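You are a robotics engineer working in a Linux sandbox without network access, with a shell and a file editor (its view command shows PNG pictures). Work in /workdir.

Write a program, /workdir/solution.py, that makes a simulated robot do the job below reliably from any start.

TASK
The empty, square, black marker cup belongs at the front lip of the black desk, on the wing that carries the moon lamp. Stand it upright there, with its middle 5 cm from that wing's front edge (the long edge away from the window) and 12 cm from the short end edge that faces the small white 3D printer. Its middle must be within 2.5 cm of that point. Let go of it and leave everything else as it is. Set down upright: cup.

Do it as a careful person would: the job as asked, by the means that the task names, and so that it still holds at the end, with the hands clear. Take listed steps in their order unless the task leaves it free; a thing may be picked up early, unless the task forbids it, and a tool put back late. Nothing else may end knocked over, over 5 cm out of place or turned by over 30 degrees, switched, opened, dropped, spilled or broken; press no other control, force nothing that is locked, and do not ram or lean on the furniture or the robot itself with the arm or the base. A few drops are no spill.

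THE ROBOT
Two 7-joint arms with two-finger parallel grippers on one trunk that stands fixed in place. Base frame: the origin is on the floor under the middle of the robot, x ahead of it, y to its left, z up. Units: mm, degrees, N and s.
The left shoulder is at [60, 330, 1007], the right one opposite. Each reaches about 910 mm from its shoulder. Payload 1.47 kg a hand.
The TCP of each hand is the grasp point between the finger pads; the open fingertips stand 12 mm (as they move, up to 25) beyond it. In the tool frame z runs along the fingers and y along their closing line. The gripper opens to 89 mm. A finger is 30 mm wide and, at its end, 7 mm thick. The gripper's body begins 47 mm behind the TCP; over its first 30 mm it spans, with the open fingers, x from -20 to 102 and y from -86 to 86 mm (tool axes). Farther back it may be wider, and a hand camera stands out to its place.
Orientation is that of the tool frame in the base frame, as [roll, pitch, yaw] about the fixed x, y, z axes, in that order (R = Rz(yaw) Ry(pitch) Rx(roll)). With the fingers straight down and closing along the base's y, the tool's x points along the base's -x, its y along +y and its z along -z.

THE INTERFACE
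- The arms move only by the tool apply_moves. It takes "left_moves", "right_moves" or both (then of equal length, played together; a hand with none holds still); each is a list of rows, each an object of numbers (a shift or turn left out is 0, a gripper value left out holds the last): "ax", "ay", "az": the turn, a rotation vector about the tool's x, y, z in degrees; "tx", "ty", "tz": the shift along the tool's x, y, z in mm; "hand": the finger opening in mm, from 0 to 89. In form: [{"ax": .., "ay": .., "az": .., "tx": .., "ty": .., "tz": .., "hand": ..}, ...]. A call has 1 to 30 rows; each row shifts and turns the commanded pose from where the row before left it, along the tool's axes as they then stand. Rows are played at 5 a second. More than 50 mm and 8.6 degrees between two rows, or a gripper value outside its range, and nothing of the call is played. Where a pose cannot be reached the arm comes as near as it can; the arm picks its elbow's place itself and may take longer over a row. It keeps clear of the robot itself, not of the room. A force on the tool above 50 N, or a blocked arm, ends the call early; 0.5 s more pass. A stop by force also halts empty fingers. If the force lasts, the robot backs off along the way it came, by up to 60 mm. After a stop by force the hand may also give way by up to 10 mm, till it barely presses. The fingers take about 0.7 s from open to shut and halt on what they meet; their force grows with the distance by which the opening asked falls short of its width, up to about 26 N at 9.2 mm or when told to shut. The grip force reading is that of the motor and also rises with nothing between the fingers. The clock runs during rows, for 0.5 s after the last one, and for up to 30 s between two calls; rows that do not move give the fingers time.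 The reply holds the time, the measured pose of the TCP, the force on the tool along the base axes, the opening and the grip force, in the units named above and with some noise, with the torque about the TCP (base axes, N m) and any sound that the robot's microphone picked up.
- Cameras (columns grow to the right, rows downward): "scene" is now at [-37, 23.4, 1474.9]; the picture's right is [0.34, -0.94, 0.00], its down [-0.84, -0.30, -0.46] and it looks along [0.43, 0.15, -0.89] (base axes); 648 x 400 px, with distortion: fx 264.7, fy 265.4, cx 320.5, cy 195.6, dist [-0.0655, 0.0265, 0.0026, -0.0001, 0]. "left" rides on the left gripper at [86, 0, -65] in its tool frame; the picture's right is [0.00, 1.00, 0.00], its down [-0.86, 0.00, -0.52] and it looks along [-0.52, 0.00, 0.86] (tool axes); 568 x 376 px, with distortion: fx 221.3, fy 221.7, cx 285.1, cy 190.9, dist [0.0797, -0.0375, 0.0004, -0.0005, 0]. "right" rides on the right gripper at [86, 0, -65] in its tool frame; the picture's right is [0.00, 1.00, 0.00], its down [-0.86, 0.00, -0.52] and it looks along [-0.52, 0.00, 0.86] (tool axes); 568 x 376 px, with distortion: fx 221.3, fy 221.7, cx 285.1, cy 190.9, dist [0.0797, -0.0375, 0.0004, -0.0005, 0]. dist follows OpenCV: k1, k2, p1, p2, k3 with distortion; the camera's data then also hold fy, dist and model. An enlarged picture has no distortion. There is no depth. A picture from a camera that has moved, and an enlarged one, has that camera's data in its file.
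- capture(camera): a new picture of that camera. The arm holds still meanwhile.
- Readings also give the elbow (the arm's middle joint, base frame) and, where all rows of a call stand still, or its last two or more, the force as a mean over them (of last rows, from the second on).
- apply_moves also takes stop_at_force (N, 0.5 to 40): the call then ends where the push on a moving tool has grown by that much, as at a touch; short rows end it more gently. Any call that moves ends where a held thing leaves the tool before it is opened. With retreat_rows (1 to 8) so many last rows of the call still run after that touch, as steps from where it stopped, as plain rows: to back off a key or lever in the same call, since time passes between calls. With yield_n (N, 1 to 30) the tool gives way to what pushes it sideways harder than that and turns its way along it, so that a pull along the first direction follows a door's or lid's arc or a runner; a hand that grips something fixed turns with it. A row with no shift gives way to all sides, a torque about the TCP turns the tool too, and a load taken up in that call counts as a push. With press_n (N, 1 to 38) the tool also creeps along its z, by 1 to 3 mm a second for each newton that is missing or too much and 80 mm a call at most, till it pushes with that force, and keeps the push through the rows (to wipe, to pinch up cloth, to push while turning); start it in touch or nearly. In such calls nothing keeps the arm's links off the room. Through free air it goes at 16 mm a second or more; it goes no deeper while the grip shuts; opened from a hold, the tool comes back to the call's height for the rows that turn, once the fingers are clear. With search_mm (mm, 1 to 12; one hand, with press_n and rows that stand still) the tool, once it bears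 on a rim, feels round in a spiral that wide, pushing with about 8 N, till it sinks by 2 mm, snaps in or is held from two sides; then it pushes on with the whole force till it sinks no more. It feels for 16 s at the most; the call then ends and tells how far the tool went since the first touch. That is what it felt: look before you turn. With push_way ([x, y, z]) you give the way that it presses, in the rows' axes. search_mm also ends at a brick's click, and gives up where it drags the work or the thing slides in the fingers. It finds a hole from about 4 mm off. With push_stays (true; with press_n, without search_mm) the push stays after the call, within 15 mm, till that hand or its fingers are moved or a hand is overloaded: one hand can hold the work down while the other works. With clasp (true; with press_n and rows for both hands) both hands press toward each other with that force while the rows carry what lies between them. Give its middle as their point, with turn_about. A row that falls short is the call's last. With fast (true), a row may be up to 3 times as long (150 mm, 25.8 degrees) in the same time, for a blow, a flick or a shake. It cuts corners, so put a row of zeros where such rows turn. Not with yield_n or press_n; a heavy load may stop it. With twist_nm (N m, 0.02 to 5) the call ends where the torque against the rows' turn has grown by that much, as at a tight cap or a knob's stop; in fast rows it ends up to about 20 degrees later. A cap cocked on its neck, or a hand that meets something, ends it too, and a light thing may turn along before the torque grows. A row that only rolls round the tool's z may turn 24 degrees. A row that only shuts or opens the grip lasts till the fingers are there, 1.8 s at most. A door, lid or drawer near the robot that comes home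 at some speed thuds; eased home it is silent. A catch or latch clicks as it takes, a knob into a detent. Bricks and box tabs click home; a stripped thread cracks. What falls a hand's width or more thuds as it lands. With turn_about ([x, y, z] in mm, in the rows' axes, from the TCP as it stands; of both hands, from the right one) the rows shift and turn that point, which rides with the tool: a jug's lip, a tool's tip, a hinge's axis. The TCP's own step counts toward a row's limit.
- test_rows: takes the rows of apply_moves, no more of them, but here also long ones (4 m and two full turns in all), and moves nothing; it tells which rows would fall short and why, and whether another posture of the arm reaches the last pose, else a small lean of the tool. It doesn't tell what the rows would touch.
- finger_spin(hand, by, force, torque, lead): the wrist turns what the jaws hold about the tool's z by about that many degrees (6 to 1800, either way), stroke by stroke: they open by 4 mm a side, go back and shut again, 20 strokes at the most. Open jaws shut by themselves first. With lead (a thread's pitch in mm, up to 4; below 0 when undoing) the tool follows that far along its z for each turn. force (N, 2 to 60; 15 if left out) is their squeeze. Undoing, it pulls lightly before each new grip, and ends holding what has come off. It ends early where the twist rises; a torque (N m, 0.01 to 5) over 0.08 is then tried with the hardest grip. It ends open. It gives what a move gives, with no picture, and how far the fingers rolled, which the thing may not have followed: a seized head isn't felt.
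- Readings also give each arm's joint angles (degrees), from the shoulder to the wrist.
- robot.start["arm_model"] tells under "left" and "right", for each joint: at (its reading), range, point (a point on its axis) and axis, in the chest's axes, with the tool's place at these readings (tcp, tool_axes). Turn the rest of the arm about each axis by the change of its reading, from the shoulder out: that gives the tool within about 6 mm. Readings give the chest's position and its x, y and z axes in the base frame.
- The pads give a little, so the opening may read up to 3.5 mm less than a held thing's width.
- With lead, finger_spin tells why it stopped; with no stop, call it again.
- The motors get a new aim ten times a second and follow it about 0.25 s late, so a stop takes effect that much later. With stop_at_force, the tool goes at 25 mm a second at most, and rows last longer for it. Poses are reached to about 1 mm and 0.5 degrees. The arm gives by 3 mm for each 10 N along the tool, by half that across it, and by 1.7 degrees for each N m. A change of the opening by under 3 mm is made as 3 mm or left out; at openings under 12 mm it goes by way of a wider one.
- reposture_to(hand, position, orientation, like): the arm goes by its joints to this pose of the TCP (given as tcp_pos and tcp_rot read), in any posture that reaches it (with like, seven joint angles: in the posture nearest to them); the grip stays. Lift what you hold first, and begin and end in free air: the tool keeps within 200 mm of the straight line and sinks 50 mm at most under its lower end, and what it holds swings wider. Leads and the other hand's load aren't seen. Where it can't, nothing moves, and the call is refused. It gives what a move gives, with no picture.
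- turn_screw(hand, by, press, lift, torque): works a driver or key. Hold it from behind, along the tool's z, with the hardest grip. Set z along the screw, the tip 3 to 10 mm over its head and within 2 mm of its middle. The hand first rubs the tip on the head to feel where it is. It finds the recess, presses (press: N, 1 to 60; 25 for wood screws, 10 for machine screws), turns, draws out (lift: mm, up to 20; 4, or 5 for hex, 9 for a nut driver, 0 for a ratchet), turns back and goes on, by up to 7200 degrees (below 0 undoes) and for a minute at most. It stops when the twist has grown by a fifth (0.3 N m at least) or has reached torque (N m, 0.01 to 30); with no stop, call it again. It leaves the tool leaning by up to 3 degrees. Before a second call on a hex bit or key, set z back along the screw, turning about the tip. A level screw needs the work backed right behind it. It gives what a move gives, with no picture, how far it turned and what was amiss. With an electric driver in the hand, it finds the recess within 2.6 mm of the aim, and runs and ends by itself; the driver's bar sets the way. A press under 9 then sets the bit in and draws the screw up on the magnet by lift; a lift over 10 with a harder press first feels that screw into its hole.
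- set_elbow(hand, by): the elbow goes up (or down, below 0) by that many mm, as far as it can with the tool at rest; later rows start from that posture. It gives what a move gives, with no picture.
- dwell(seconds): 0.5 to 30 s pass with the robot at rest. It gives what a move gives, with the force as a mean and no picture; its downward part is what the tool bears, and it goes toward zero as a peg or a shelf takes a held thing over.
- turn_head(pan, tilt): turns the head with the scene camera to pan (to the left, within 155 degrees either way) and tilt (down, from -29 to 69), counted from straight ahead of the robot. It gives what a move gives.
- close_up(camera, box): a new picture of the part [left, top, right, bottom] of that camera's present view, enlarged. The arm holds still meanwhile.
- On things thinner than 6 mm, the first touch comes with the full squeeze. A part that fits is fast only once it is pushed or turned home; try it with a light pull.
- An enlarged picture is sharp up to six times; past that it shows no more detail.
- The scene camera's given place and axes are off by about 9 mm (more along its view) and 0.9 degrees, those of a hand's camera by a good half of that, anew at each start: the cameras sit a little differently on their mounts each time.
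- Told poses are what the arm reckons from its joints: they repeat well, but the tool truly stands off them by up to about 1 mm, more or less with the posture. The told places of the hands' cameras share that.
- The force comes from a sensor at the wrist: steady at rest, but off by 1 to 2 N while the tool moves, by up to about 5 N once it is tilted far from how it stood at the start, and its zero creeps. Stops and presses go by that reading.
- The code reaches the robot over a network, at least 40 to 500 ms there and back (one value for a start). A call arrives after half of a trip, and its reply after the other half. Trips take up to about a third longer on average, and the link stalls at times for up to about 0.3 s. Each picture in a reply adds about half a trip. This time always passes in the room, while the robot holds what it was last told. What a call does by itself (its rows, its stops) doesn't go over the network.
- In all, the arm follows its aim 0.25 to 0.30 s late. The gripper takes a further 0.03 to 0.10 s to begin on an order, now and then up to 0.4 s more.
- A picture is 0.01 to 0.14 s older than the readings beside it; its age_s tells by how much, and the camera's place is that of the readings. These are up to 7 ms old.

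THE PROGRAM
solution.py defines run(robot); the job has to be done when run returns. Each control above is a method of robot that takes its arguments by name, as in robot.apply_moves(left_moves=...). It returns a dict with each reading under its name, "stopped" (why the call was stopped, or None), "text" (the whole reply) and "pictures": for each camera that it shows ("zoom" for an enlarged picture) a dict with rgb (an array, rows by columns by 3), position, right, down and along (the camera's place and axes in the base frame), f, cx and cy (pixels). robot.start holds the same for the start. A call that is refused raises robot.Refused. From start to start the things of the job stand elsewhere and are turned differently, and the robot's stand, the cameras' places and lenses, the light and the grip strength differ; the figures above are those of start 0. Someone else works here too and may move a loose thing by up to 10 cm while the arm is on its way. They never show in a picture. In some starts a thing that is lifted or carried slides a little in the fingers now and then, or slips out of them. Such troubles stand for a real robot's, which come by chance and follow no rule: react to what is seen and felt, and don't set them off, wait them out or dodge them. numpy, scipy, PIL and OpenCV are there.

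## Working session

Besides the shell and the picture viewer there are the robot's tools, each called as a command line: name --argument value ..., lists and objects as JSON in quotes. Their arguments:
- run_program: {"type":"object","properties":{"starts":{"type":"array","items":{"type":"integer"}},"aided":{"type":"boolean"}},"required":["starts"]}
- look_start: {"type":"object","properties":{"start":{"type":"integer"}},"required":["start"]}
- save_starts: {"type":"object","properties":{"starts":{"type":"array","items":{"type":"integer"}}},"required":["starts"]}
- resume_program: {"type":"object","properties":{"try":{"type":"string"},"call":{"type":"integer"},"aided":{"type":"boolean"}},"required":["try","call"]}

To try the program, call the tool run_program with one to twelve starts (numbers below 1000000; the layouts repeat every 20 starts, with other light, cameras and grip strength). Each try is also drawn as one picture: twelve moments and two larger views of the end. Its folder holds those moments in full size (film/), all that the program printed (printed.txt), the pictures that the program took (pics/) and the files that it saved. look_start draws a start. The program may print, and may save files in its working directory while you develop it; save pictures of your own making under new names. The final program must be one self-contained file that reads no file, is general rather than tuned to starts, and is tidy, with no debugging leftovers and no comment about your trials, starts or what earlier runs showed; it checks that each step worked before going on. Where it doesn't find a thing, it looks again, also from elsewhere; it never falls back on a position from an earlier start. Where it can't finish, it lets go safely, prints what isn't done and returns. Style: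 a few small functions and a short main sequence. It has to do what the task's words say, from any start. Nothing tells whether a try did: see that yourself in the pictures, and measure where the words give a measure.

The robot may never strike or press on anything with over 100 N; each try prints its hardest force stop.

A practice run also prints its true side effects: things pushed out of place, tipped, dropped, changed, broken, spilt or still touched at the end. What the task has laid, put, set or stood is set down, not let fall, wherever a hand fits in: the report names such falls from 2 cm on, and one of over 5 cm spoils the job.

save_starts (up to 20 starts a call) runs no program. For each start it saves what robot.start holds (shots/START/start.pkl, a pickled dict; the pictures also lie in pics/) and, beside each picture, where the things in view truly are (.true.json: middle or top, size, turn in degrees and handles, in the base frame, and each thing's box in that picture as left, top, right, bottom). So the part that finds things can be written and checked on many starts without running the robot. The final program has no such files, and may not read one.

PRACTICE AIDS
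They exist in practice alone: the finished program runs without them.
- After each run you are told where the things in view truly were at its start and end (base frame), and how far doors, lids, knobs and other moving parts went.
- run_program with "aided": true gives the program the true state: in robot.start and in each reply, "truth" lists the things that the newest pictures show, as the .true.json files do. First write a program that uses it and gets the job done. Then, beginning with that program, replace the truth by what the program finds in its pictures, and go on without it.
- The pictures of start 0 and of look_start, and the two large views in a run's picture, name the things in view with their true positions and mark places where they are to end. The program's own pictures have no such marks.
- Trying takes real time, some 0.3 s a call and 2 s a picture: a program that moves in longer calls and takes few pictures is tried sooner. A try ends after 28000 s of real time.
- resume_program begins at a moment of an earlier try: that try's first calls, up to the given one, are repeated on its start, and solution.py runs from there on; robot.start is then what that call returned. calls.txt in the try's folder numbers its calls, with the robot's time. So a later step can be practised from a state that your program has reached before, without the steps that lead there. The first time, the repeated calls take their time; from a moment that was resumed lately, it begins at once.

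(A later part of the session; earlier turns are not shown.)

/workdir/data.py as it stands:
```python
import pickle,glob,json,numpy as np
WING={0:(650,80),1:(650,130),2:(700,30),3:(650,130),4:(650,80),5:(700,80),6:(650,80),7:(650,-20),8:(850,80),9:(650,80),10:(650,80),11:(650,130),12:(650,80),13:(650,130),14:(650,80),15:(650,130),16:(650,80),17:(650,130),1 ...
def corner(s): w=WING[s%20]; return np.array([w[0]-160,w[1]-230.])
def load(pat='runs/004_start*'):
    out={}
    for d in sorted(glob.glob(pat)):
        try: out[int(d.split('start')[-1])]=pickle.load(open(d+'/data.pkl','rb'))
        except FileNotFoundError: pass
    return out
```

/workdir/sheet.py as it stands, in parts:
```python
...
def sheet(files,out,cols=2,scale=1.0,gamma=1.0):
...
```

View /workdir/pics/t.png

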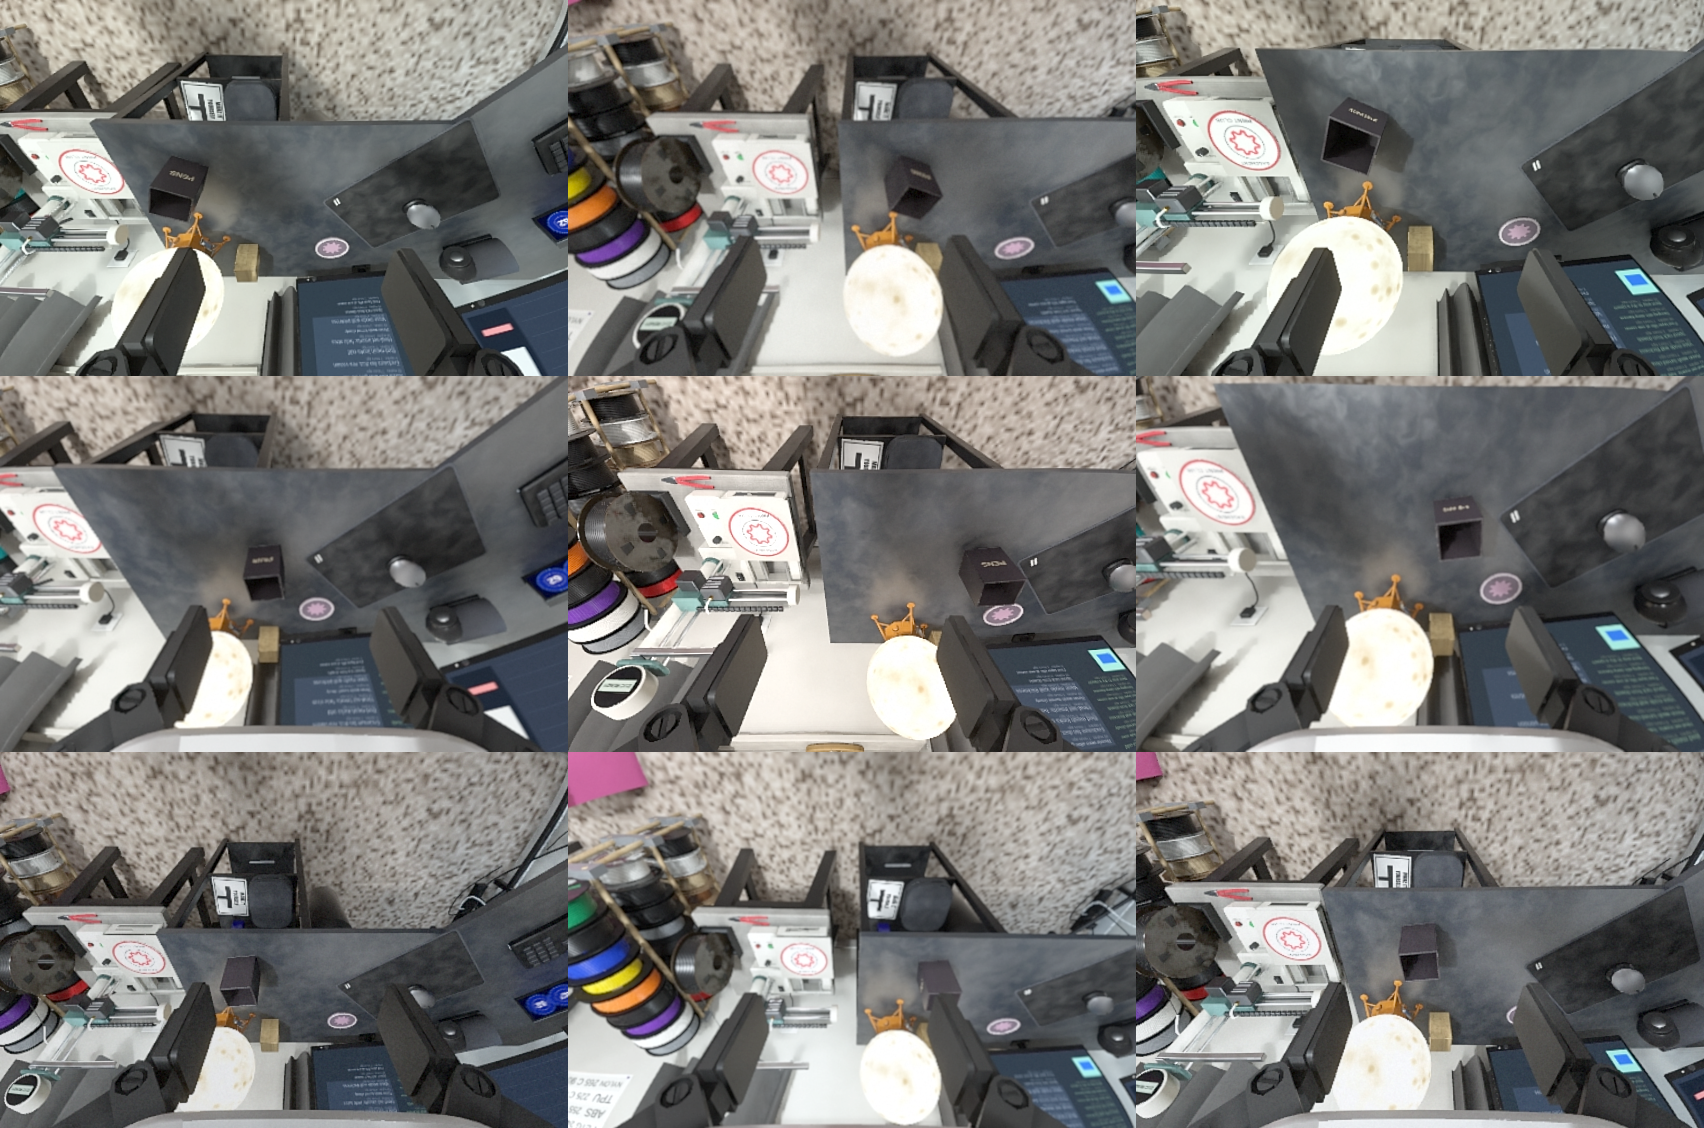

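View /workdir/pics/t2.png

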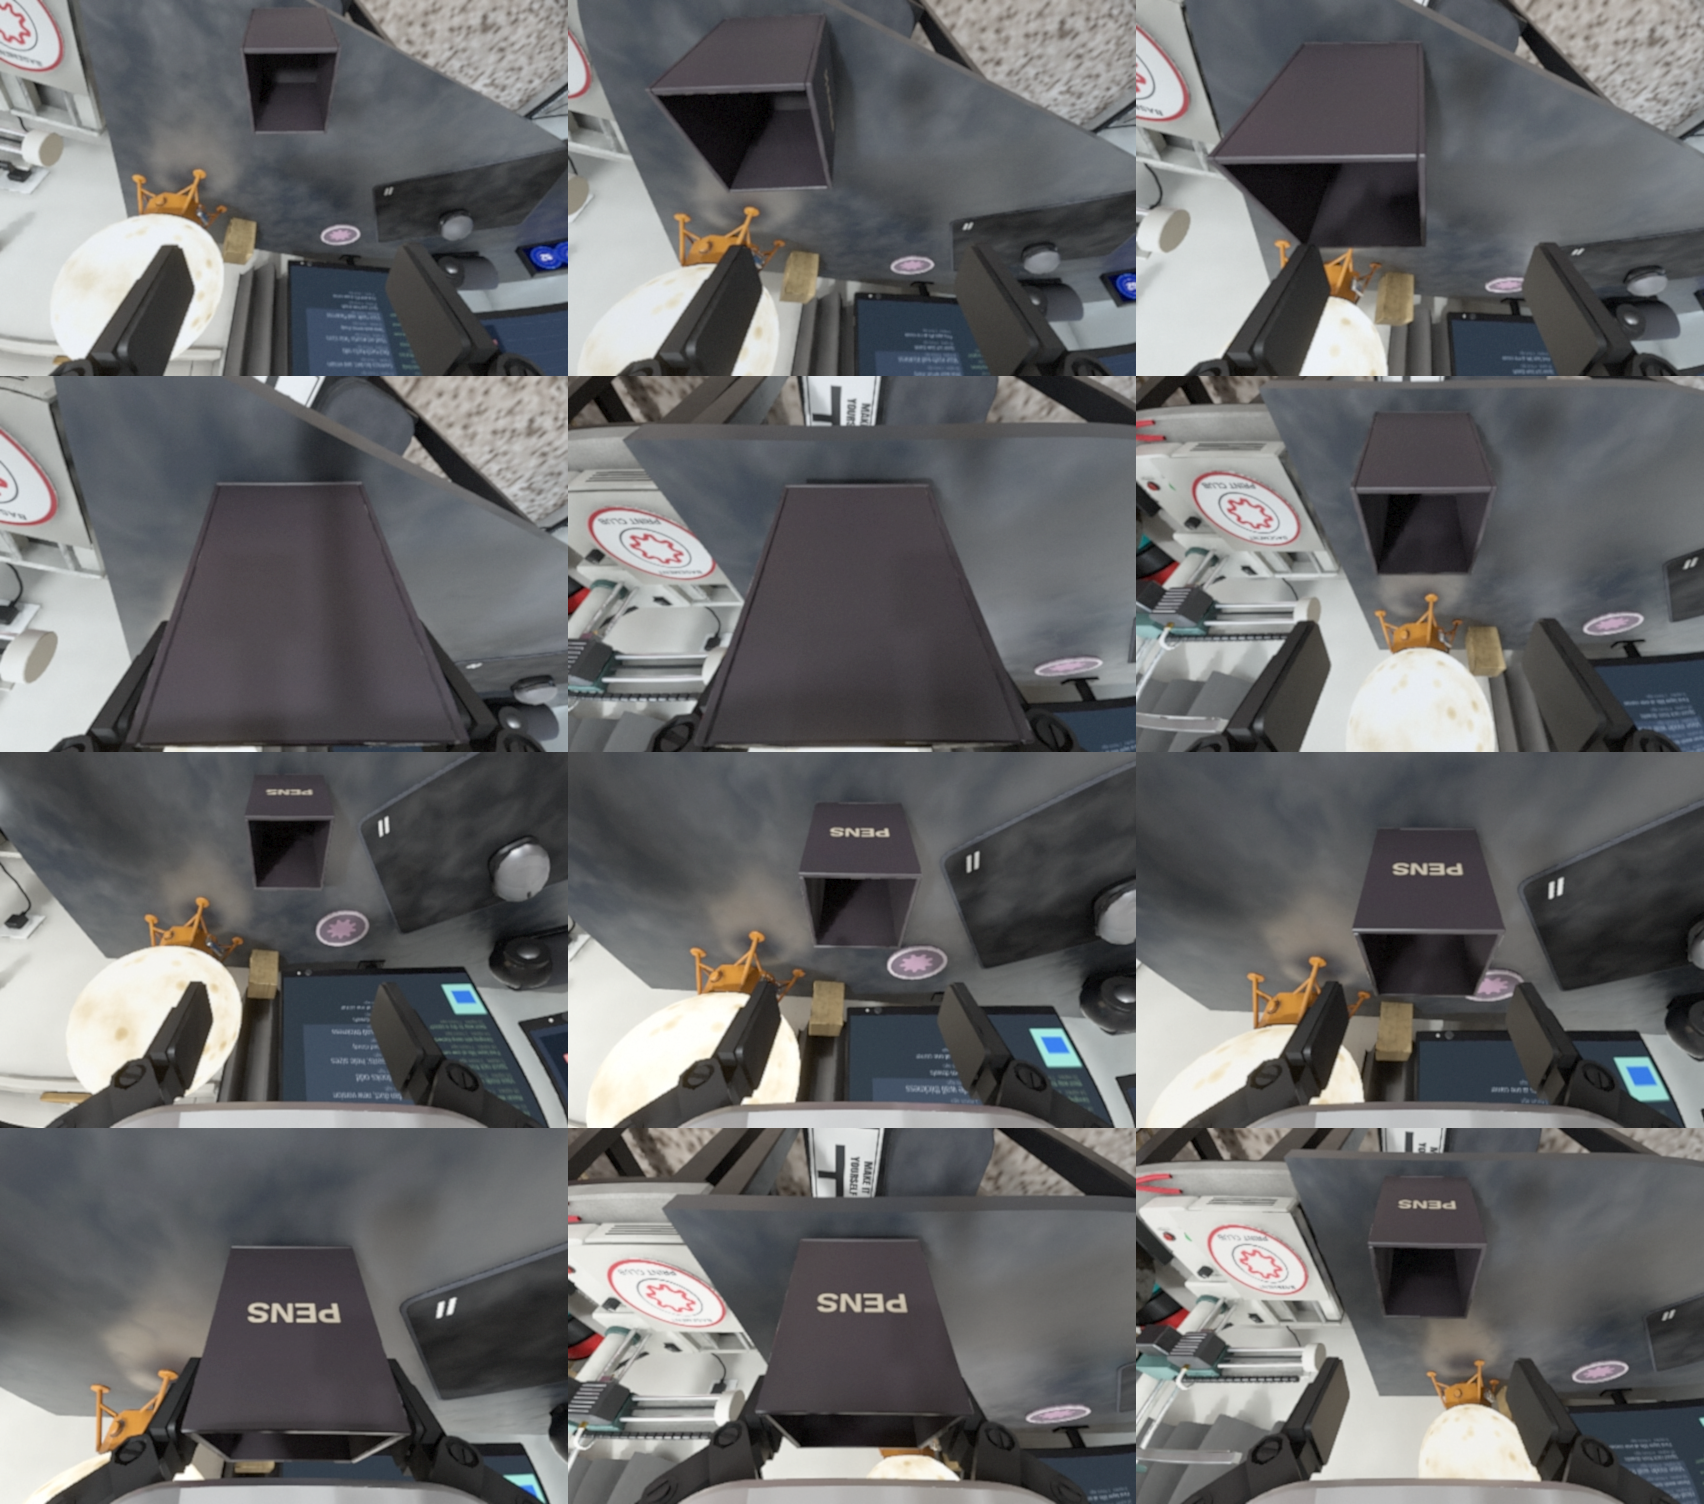

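```bash
cd /workdir && python3 -c "
import pickle,numpy as np
from data import *
from scipy.spatial.transform import Rotation as Rot
def show(tag,s,h,p):
    R=Rot.from_euler('xyz',s[h+'_tcp_rot'],degrees=True).inv()
    return (np.round(R.apply(p['position']-np.array(s[h+'_tcp_pos'])),0).tolist(),np.round(R.apply(p['along']),2).tolist(),p['f'])
for i in range(0,20,2):
    s=pickle.load(open(f'shots/{i}/start.pkl','rb'))
    print(i,[show(i,s,h,s['pictures'][h]) for h in('left','right')])
for s,D in load().items(): print(s,[show(s,d['r'],d['cam'],d['pic']) for d in D[:2]])
"
cat > ortho_t.py <<'E'
import numpy as np,cv2
from data import *; from sheet import *
def project(p,P):
    d=np.asarray(P,float)-p['position']; z=np.maximum(d@p['along'],1e-3)
    x,y=d@p['right']/z,d@p['down']/z
    k1,k2,p1,p2,k3=p.get('dist',np.zeros(5)); r=x*x+y*y; g=1+r*(k1+r*(k2+r*k3))
    u=p['f']*(x*g+2*p1*x*y+p2*(r+2*x*x))+p['cx']; v=p.get('fy',p['f'])*(y*g+p1*(r+2*y*y)+2*p2*x*y)+p['cy']
    return np.where(r<3,u,-1e3),v
if __name__=='__main__':
  D=load(); ims=[]
  for s in (20,22,27,28):
    c=corner(s)
    X,Y=np.meshgrid(np.arange(600,-100,-2.),np.arange(750,-100,-2.),indexing='ij')
    for d in D[s][:4]:
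        u,v=project(d['pic'],np.stack([X+c[0],Y+c[1],X*0+750],-1))
        im=cv2.remap(d['pic']['rgb'][:,:,::-1],u.astype('f4'),v.astype('f4'),cv2.INTER_LINEAR)
        im[300,::6]=(0,0,255); im[::6,375]=(0,0,255)
        ims.append(im)
  sheet(ims,'pics/t.png',4,gamma=0.7)
E
python3 ortho_t.py
```

```text
0 [([87.0, -1.0, -64.0], [-0.52, 0.0, 0.86], 221.3), ([87.0, -1.0, -64.0], [-0.52, 0.0, 0.86], 221.3)]
2 [([87.0, -1.0, -65.0], [-0.52, -0.0, 0.86], 221.3), ([87.0, -1.0, -65.0], [-0.52, -0.0, 0.86], 221.3)]
4 [([87.0, -1.0, -64.0], [-0.52, -0.0, 0.86], 221.3), ([86.0, -1.0, -64.0], [-0.52, -0.0, 0.86], 221.3)]
6 [([86.0, 1.0, -65.0], [-0.52, 0.0, 0.86], 221.3), ([86.0, 1.0, -64.0], [-0.52, 0.0, 0.86], 221.3)]
8 [([86.0, 1.0, -65.0], [-0.52, 0.0, 0.86], 221.3), ([86.0, 1.0, -64.0], [-0.52, 0.0, 0.86], 221.3)]
10 [([87.0, -0.0, -65.0], [-0.52, 0.0, 0.86], 221.3), ([87.0, -0.0, -64.0], [-0.52, 0.0, 0.86], 221.3)]
12 [([86.0, -0.0, -65.0], [-0.52, 0.0, 0.86], 221.3), ([85.0, -0.0, -64.0], [-0.52, 0.0, 0.86], 221.3)]
14 [([85.0, 0.0, -64.0], [-0.52, 0.0, 0.86], 221.3), ([86.0, 0.0, -65.0], [-0.52, 0.0, 0.86], 221.3)]
16 [([86.0, 1.0, -64.0], [-0.52, 0.0, 0.86], 221.3), ([90.0, 1.0, -63.0], [-0.52, 0.0, 0.86], 221.3)]
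18 [([86.0, -1.0, -64.0], [-0.52, -0.0, 0.86], 221.3), ([85.0, -1.0, -62.0], [-0.52, -0.0, 0.86], 221.3)]
20 [([87.0, 0.0, -65.0], [-0.52, 0.0, 0.86], 221.3), ([87.0, -0.0, -64.0], [-0.52, -0.0, 0.86], 221.3)]
21 [([86.0, -1.0, -64.0], [-0.52, -0.0, 0.86], 221.3), ([86.0, -1.0, -64.0], [-0.52, -0.0, 0.86], 221.3)]
22 [([87.0, 1.0, -64.0], [-0.52, 0.0, 0.86], 221.3), ([87.0, 2.0, -64.0], [-0.52, 0.0, 0.85], 221.3)]
23 [([85.0, -1.0, -64.0], [-0.52, 0.0, 0.86], 221.3), ([85.0, -0.0, -64.0], [-0.52, -0.0, 0.86], 221.3)]
24 [([85.0, 0.0, -64.0], [-0.52, 0.0, 0.86], 221.3), ([85.0, 1.0, -65.0], [-0.52, 0.0, 0.86], 221.3)]
25 [([85.0, -0.0, -64.0], [-0.52, 0.0, 0.86], 221.3), ([86.0, 1.0, -64.0], [-0.52, 0.0, 0.86], 221.3)]
26 [([87.0, -0.0, -65.0], [-0.52, 0.0, 0.86], 221.3), ([87.0, -1.0, -65.0], [-0.52, -0.0, 0.86], 221.3)]
27 [([87.0, 0.0, -65.0], [-0.52, 0.0, 0.86], 221.3), ([87.0, 0.0, -65.0], [-0.52, -0.0, 0.86], 221.3)]
28 [([87.0, 1.0, -64.0], [-0.52, 0.0, 0.86], 221.3), ([87.0, 1.0, -65.0], [-0.52, 0.0, 0.86], 221.3)]
29 [([87.0, 0.0, -65.0], [-0.52, 0.0, 0.86], 221.3), ([87.0, 0.0, -64.0], [-0.52, 0.0, 0.86], 221.3)]
```

View /workdir/pics/t.png

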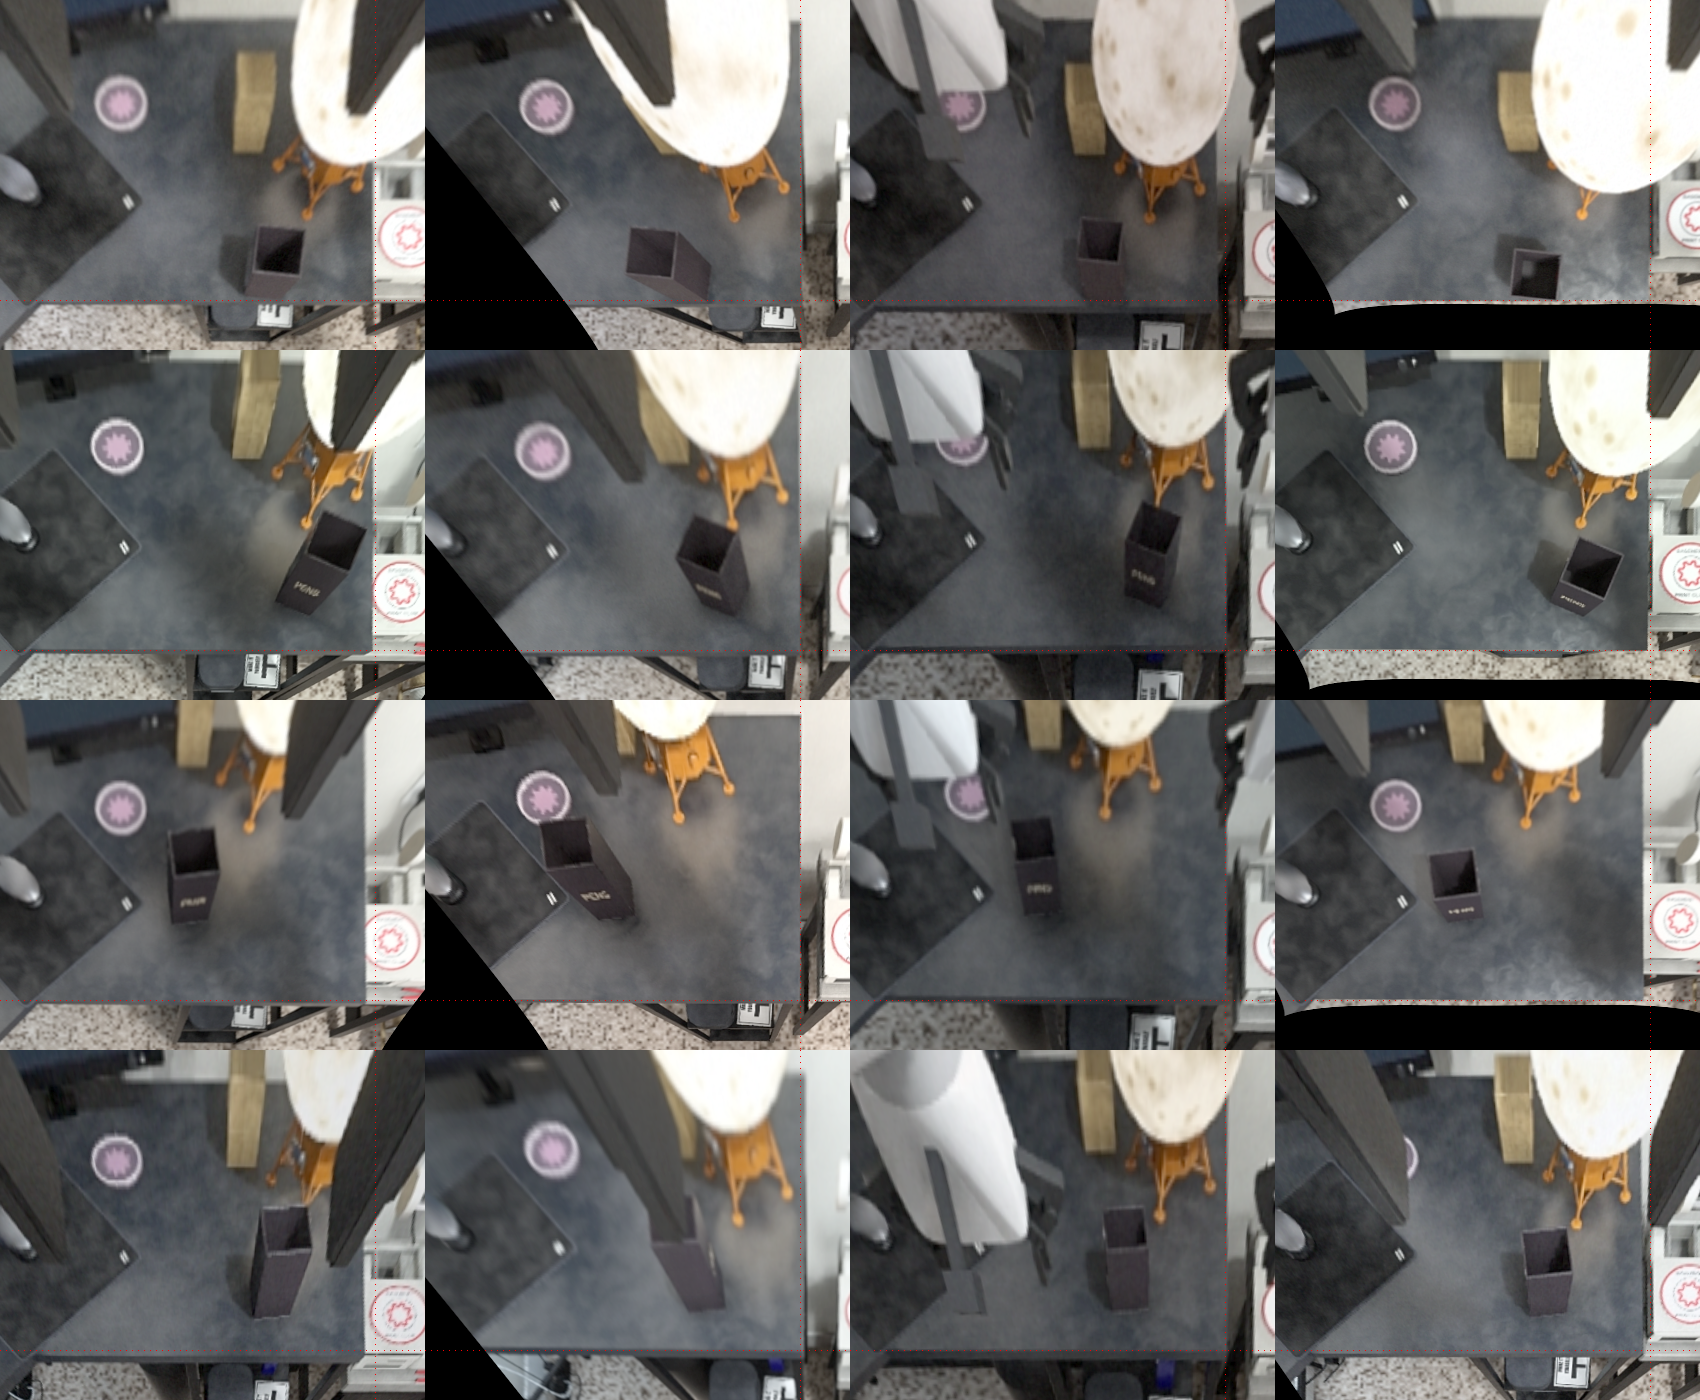

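```bash
cd /workdir && cat > vis.py <<'E'
import numpy as np, cv2
from scipy.optimize import minimize
DESK_Z=750.; CUP_W,CUP_H,WALL=75.,105.,3.
def unit(deg):
    a=np.radians(deg); return np.stack([np.cos(a),np.sin(a),0*a],-1)
def project(p,P):
    d=P-p['position']; z=np.maximum(d@p['along'],1.)
    x,y=d@p['right']/z,d@p['down']/z
    k1,k2,p1,p2,k3=p.get('dist',np.zeros(5)); r=np.minimum(x*x+y*y,3.); g=1+r*(k1+r*(k2+r*k3))
    u=p['f']*(x*g+2*p1*x*y+p2*(r+2*x*x))+p['cx']; v=p.get('fy',p['f'])*(y*g+p1*(r+2*y*y)+2*p2*x*y)+p['cy']
    return np.stack([u,v],-1).astype(np.float32)
def sample(img,uv):
    flat=uv.reshape(-1,2); n=len(flat); pad=np.resize(flat,(n//1024+1,1024,2))
    out=cv2.remap(img,pad,None,cv2.INTER_LINEAR,borderMode=cv2.BORDER_REPLICATE)
    return out.reshape(-1,*img.shape[2:])[:n].reshape(*uv.shape[:-1],*img.shape[2:])
def tones(p,blur,K=3):
    L=np.log(cv2.GaussianBlur(p['rgb'].astype(np.float32),(0,0),blur)+12)
    r,g,b=L.transpose(2,0,1)
    return np.dstack([(r+g+b)/3,K*(r-g),K*(b-g)])
def edge_steps(p,img,A,B,reach,n=5):
    t=np.linspace(.12,.88,n)[:,None]
    uv=project(p,A[...,None,:]*(1-t)+B[...,None,:]*t)
    d=uv[...,-1,:]-uv[...,0,:]
    nrm=(d[...,::-1]*np.float32([1,-1])*reach/(np.linalg.norm(d,axis=-1,keepdims=True)+1e-6))[...,None,:]
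    return (sample(img,uv+nrm)-sample(img,uv-nrm))
def cup_edges(p,cups):
    base,yaw=cups[:,None,:3],cups[:,3:]+90*np.arange(4)
    out=unit(yaw); corner=out+np.roll(out,1,1)
    foot=base+corner*CUP_W/2; top=foot+[0,0,CUP_H]; mouth=top-corner*WALL
    face=((p['position']-base)*out).sum(-1)>CUP_W/2+3
    nxt=lambda a:np.roll(a,-1,1)
    A=np.concatenate([top,mouth,foot,foot],1);B=np.concatenate([nxt(top),nxt(mouth),nxt(foot),top],1)
    one=np.ones_like(face)
    return A,B,np.concatenate([one,one,face,face|np.roll(face,1,1)],1)
def cup_score(p,img,cups,reach,n=5,tau=.15):
    A,B,w=cup_edges(p,cups)
    st=edge_steps(p,img,A,B,reach,n)
    s=np.linalg.norm(st.mean(-2),axis=-1)
    s=s/(s+tau+st.std(-2).sum(-1)*0.5)
    return (s*w).sum(1)/w.sum(1)
def fit(p,c,blurs=(2,1,.7),n=12):
    c=np.array(c,float)
    for b in blurs:
        img=tones(p,b)
        r=minimize(lambda x:-cup_score(p,img,x[None],b+.3,n)[0],c,method='Nelder-Mead',options=dict(initial_simplex=np.vstack([c,c+np.eye(4)*2*b]),xatol=.1,fatol=1e-4))
        c=r.x
    return c,-r.fun
def draw(p,c,col=(0,255,0),S=2,im=None):
    if im is None: im=cv2.resize((255*(p['rgb'][:,:,::-1]/255.)**.7).astype(np.uint8),None,fx=S,fy=S,interpolation=cv2.INTER_CUBIC)
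    A,B,w=cup_edges(p,np.array(c,float)[None])
    for a,b,k in zip(A[0],B[0],w[0]):
        if k:
            t=np.linspace(0,1,9)[:,None]
            for q in project(p,a*(1-t)+b*t): cv2.circle(im,tuple(np.round((q+.5)*S-.5).astype(int).tolist()),1,col,-1)
    return im
E
cat > t1.py <<'E'
from vis import *; from data import *; from sheet import *
from scipy.spatial.transform import Rotation as Rot
ims=[]
for s,D in load().items():
    for d in D:
        if d['tag'] not in('h180','h100','h55','end'): continue
        t=d['truth']['pen cup']; c0=np.array([*t['centre'][:2],750,t['yaw']]); p=d['pic']
        best=None
        for dz in (-10,0,10):
            r=fit(p,c0+[*(p['along']*dz),0],(3,2,1,.7))
            if best is None or r[1]>best[1]: best=r
        c,sc=best; e=c[:3]-c0[:3]
        print(s,d['tag'],'cam-frame err r,d,a',np.round([e@p['right'],e@p['down'],e@p['along']],1),'z %.1f yaw %.1f score %.2f'%(e[2],c[3]-c0[3],sc))
        if s in(23,27) and d['tag'] in('h100','h55'): ims.append(draw(p,c)[:600,200:900])
sheet(ims,'pics/t.png',2)
E
time python3 t1.py
```

```text
20 h180 cam-frame err r,d,a [ 1.7 -7.1  8.6] z -10.9 yaw 0.1 score 0.54
20 h100 cam-frame err r,d,a [ 2.1 -5.8  6.2] z -8.4 yaw -0.3 score 0.53
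20 h55 cam-frame err r,d,a [ 1.8 -4.6  5.6] z -7.1 yaw -1.0 score 0.53
20 end cam-frame err r,d,a [ 3.3 -5.9  7.7] z -9.4 yaw -0.2 score 0.50
21 h180 cam-frame err r,d,a [ -8.2 -12.3  11.2] z -16.7 yaw -0.3 score 0.56
21 h100 cam-frame err r,d,a [-8.4 -9.   6.9] z -11.4 yaw -0.3 score 0.53
21 h55 cam-frame err r,d,a [-9.8 -7.2 13.8] z -14.3 yaw 1.0 score 0.54
21 end cam-frame err r,d,a [-8.5 -8.6  7.5] z -11.4 yaw 0.0 score 0.58
22 h180 cam-frame err r,d,a [ 6.  -1.6  3.6] z -3.5 yaw -0.1 score 0.59
22 h100 cam-frame err r,d,a [5.1 1.  0.2] z 0.7 yaw -0.6 score 0.61
22 h55 cam-frame err r,d,a [5.4 1.3 0.2] z 0.9 yaw -0.2 score 0.59
22 end cam-frame err r,d,a [5.5 1.  0.1] z 0.7 yaw -0.8 score 0.56
23 h180 cam-frame err r,d,a [ 1.8 -7.3 -2.7] z -4.0 yaw 0.4 score 0.56
23 h100 cam-frame err r,d,a [ 4.2 -1.7 -6.9] z 3.0 yaw 0.6 score 0.56
23 h55 cam-frame err r,d,a [ 1.2 -1.4 -8.6] z 4.3 yaw 0.2 score 0.58
23 end cam-frame err r,d,a [ 1.1 -2.4 -8.2] z 3.2 yaw 0.2 score 0.57
24 h180 cam-frame err r,d,a [-0.1 -5.9  8.7] z -10.0 yaw 0.3 score 0.54
24 h100 cam-frame err r,d,a [ 0.9 -2.1  2.8] z -3.4 yaw 1.0 score 0.51
24 h55 cam-frame err r,d,a [ 1.  -0.4  2.9] z -2.1 yaw 0.6 score 0.56
24 end cam-frame err r,d,a [ 0.4 -1.6  1.3] z -2.0 yaw 0.3 score 0.56
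25 h180 cam-frame err r,d,a [ 5.2 -3.6 10.5] z -9.4 yaw 0.0 score 0.58
25 h100 cam-frame err r,d,a [ 4.4 -0.7  8. ] z -5.6 yaw 0.6 score 0.55
25 h55 cam-frame err r,d,a [2.7 0.1 7.9] z -4.9 yaw 0.1 score 0.62
25 end cam-frame err r,d,a [4.  0.4 6.2] z -3.6 yaw -0.0 score 0.56
27 h180 cam-frame err r,d,a [ 4.2 -9.6 18.5] z -19.1 yaw -0.4 score 0.57
27 h100 cam-frame err r,d,a [ 3.4 -6.6 16.3] z -15.3 yaw -1.0 score 0.53
27 h55 cam-frame err r,d,a [ 3.8 -4.1 14.8] z -12.5 yaw -0.6 score 0.56
27 end cam-frame err r,d,a [ 3.2 -5.  11.9] z -11.4 yaw -1.0 score 0.53
29 h180 cam-frame err r,d,a [ 0.9 -1.4 -1.1] z -0.4 yaw -0.2 score 0.54
29 h100 cam-frame err r,d,a [ 0.8  2.2 -3.3] z 3.8 yaw 0.1 score 0.52
29 h55 cam-frame err r,d,a [ 0.2  2.9 -3.7] z 4.6 yaw -0.4 score 0.53
29 end cam-frame err r,d,a [ 0.7  0.8 -3.7] z 2.9 yaw 0.2 score 0.52
real	0m11.207s
user	0m10.454s
sys	0m0.484s
```

View /workdir/pics/t.png

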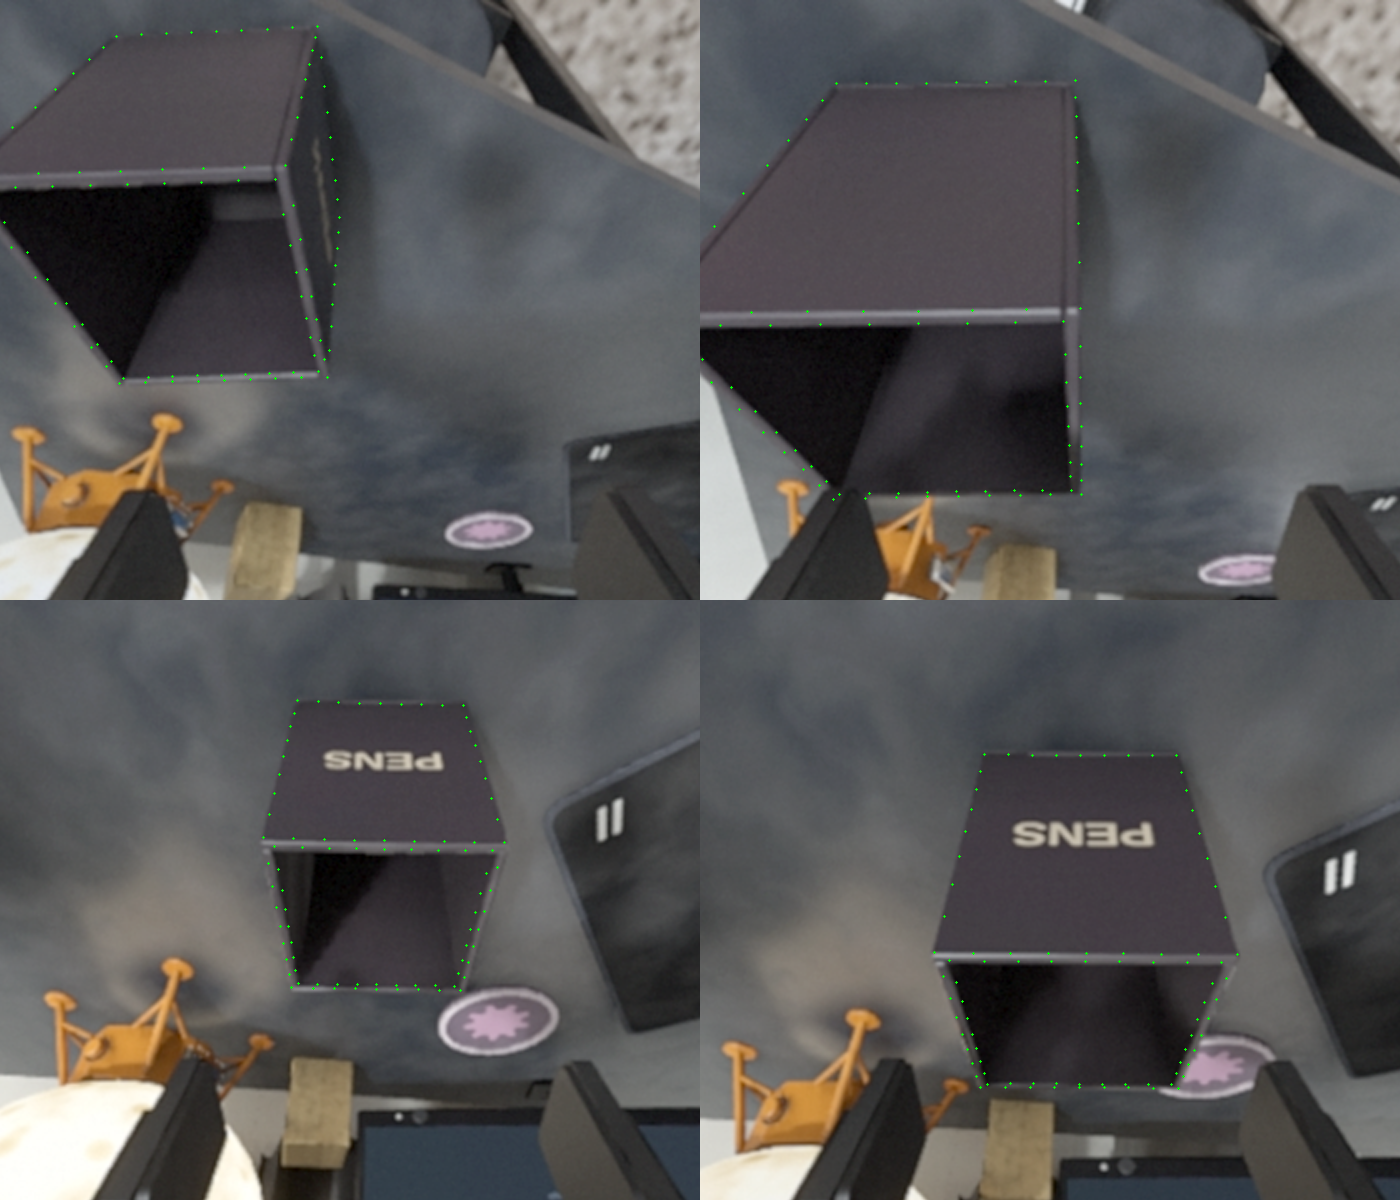

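```bash
cd /workdir && cat > t2.py <<'E'
from vis import *; from data import *; from sheet import *
D=load(); ims=[]
for s in (29,24,21):
    st=np.stack([d['pic']['rgb'] for d in D[s] if d['cam']=='left' and d['tag'] not in('g','lift','carry')]).astype(float)
    im=st.mean(0)[190:,40:530,::-1]
    im=(255*(im/255.)**.55).astype(np.uint8)
    im=cv2.resize(im,None,fx=3,fy=3,interpolation=cv2.INTER_CUBIC)
    for u in range(50,530,50): cv2.putText(im,str(u),((u-40)*3,12),0,.4,(0,255,255)); im[:20,(u-40)*3+1]=(0,255,255)
    for v in range(200,376,25): cv2.putText(im,str(v),(0,(v-190)*3),0,.4,(0,255,255)); im[(v-190)*3+1,:30]=(0,255,255)
    ims.append(im)
sheet(ims[:2],'pics/t.png',1)
E
python3 t2.py
```

```text
(no output)
```

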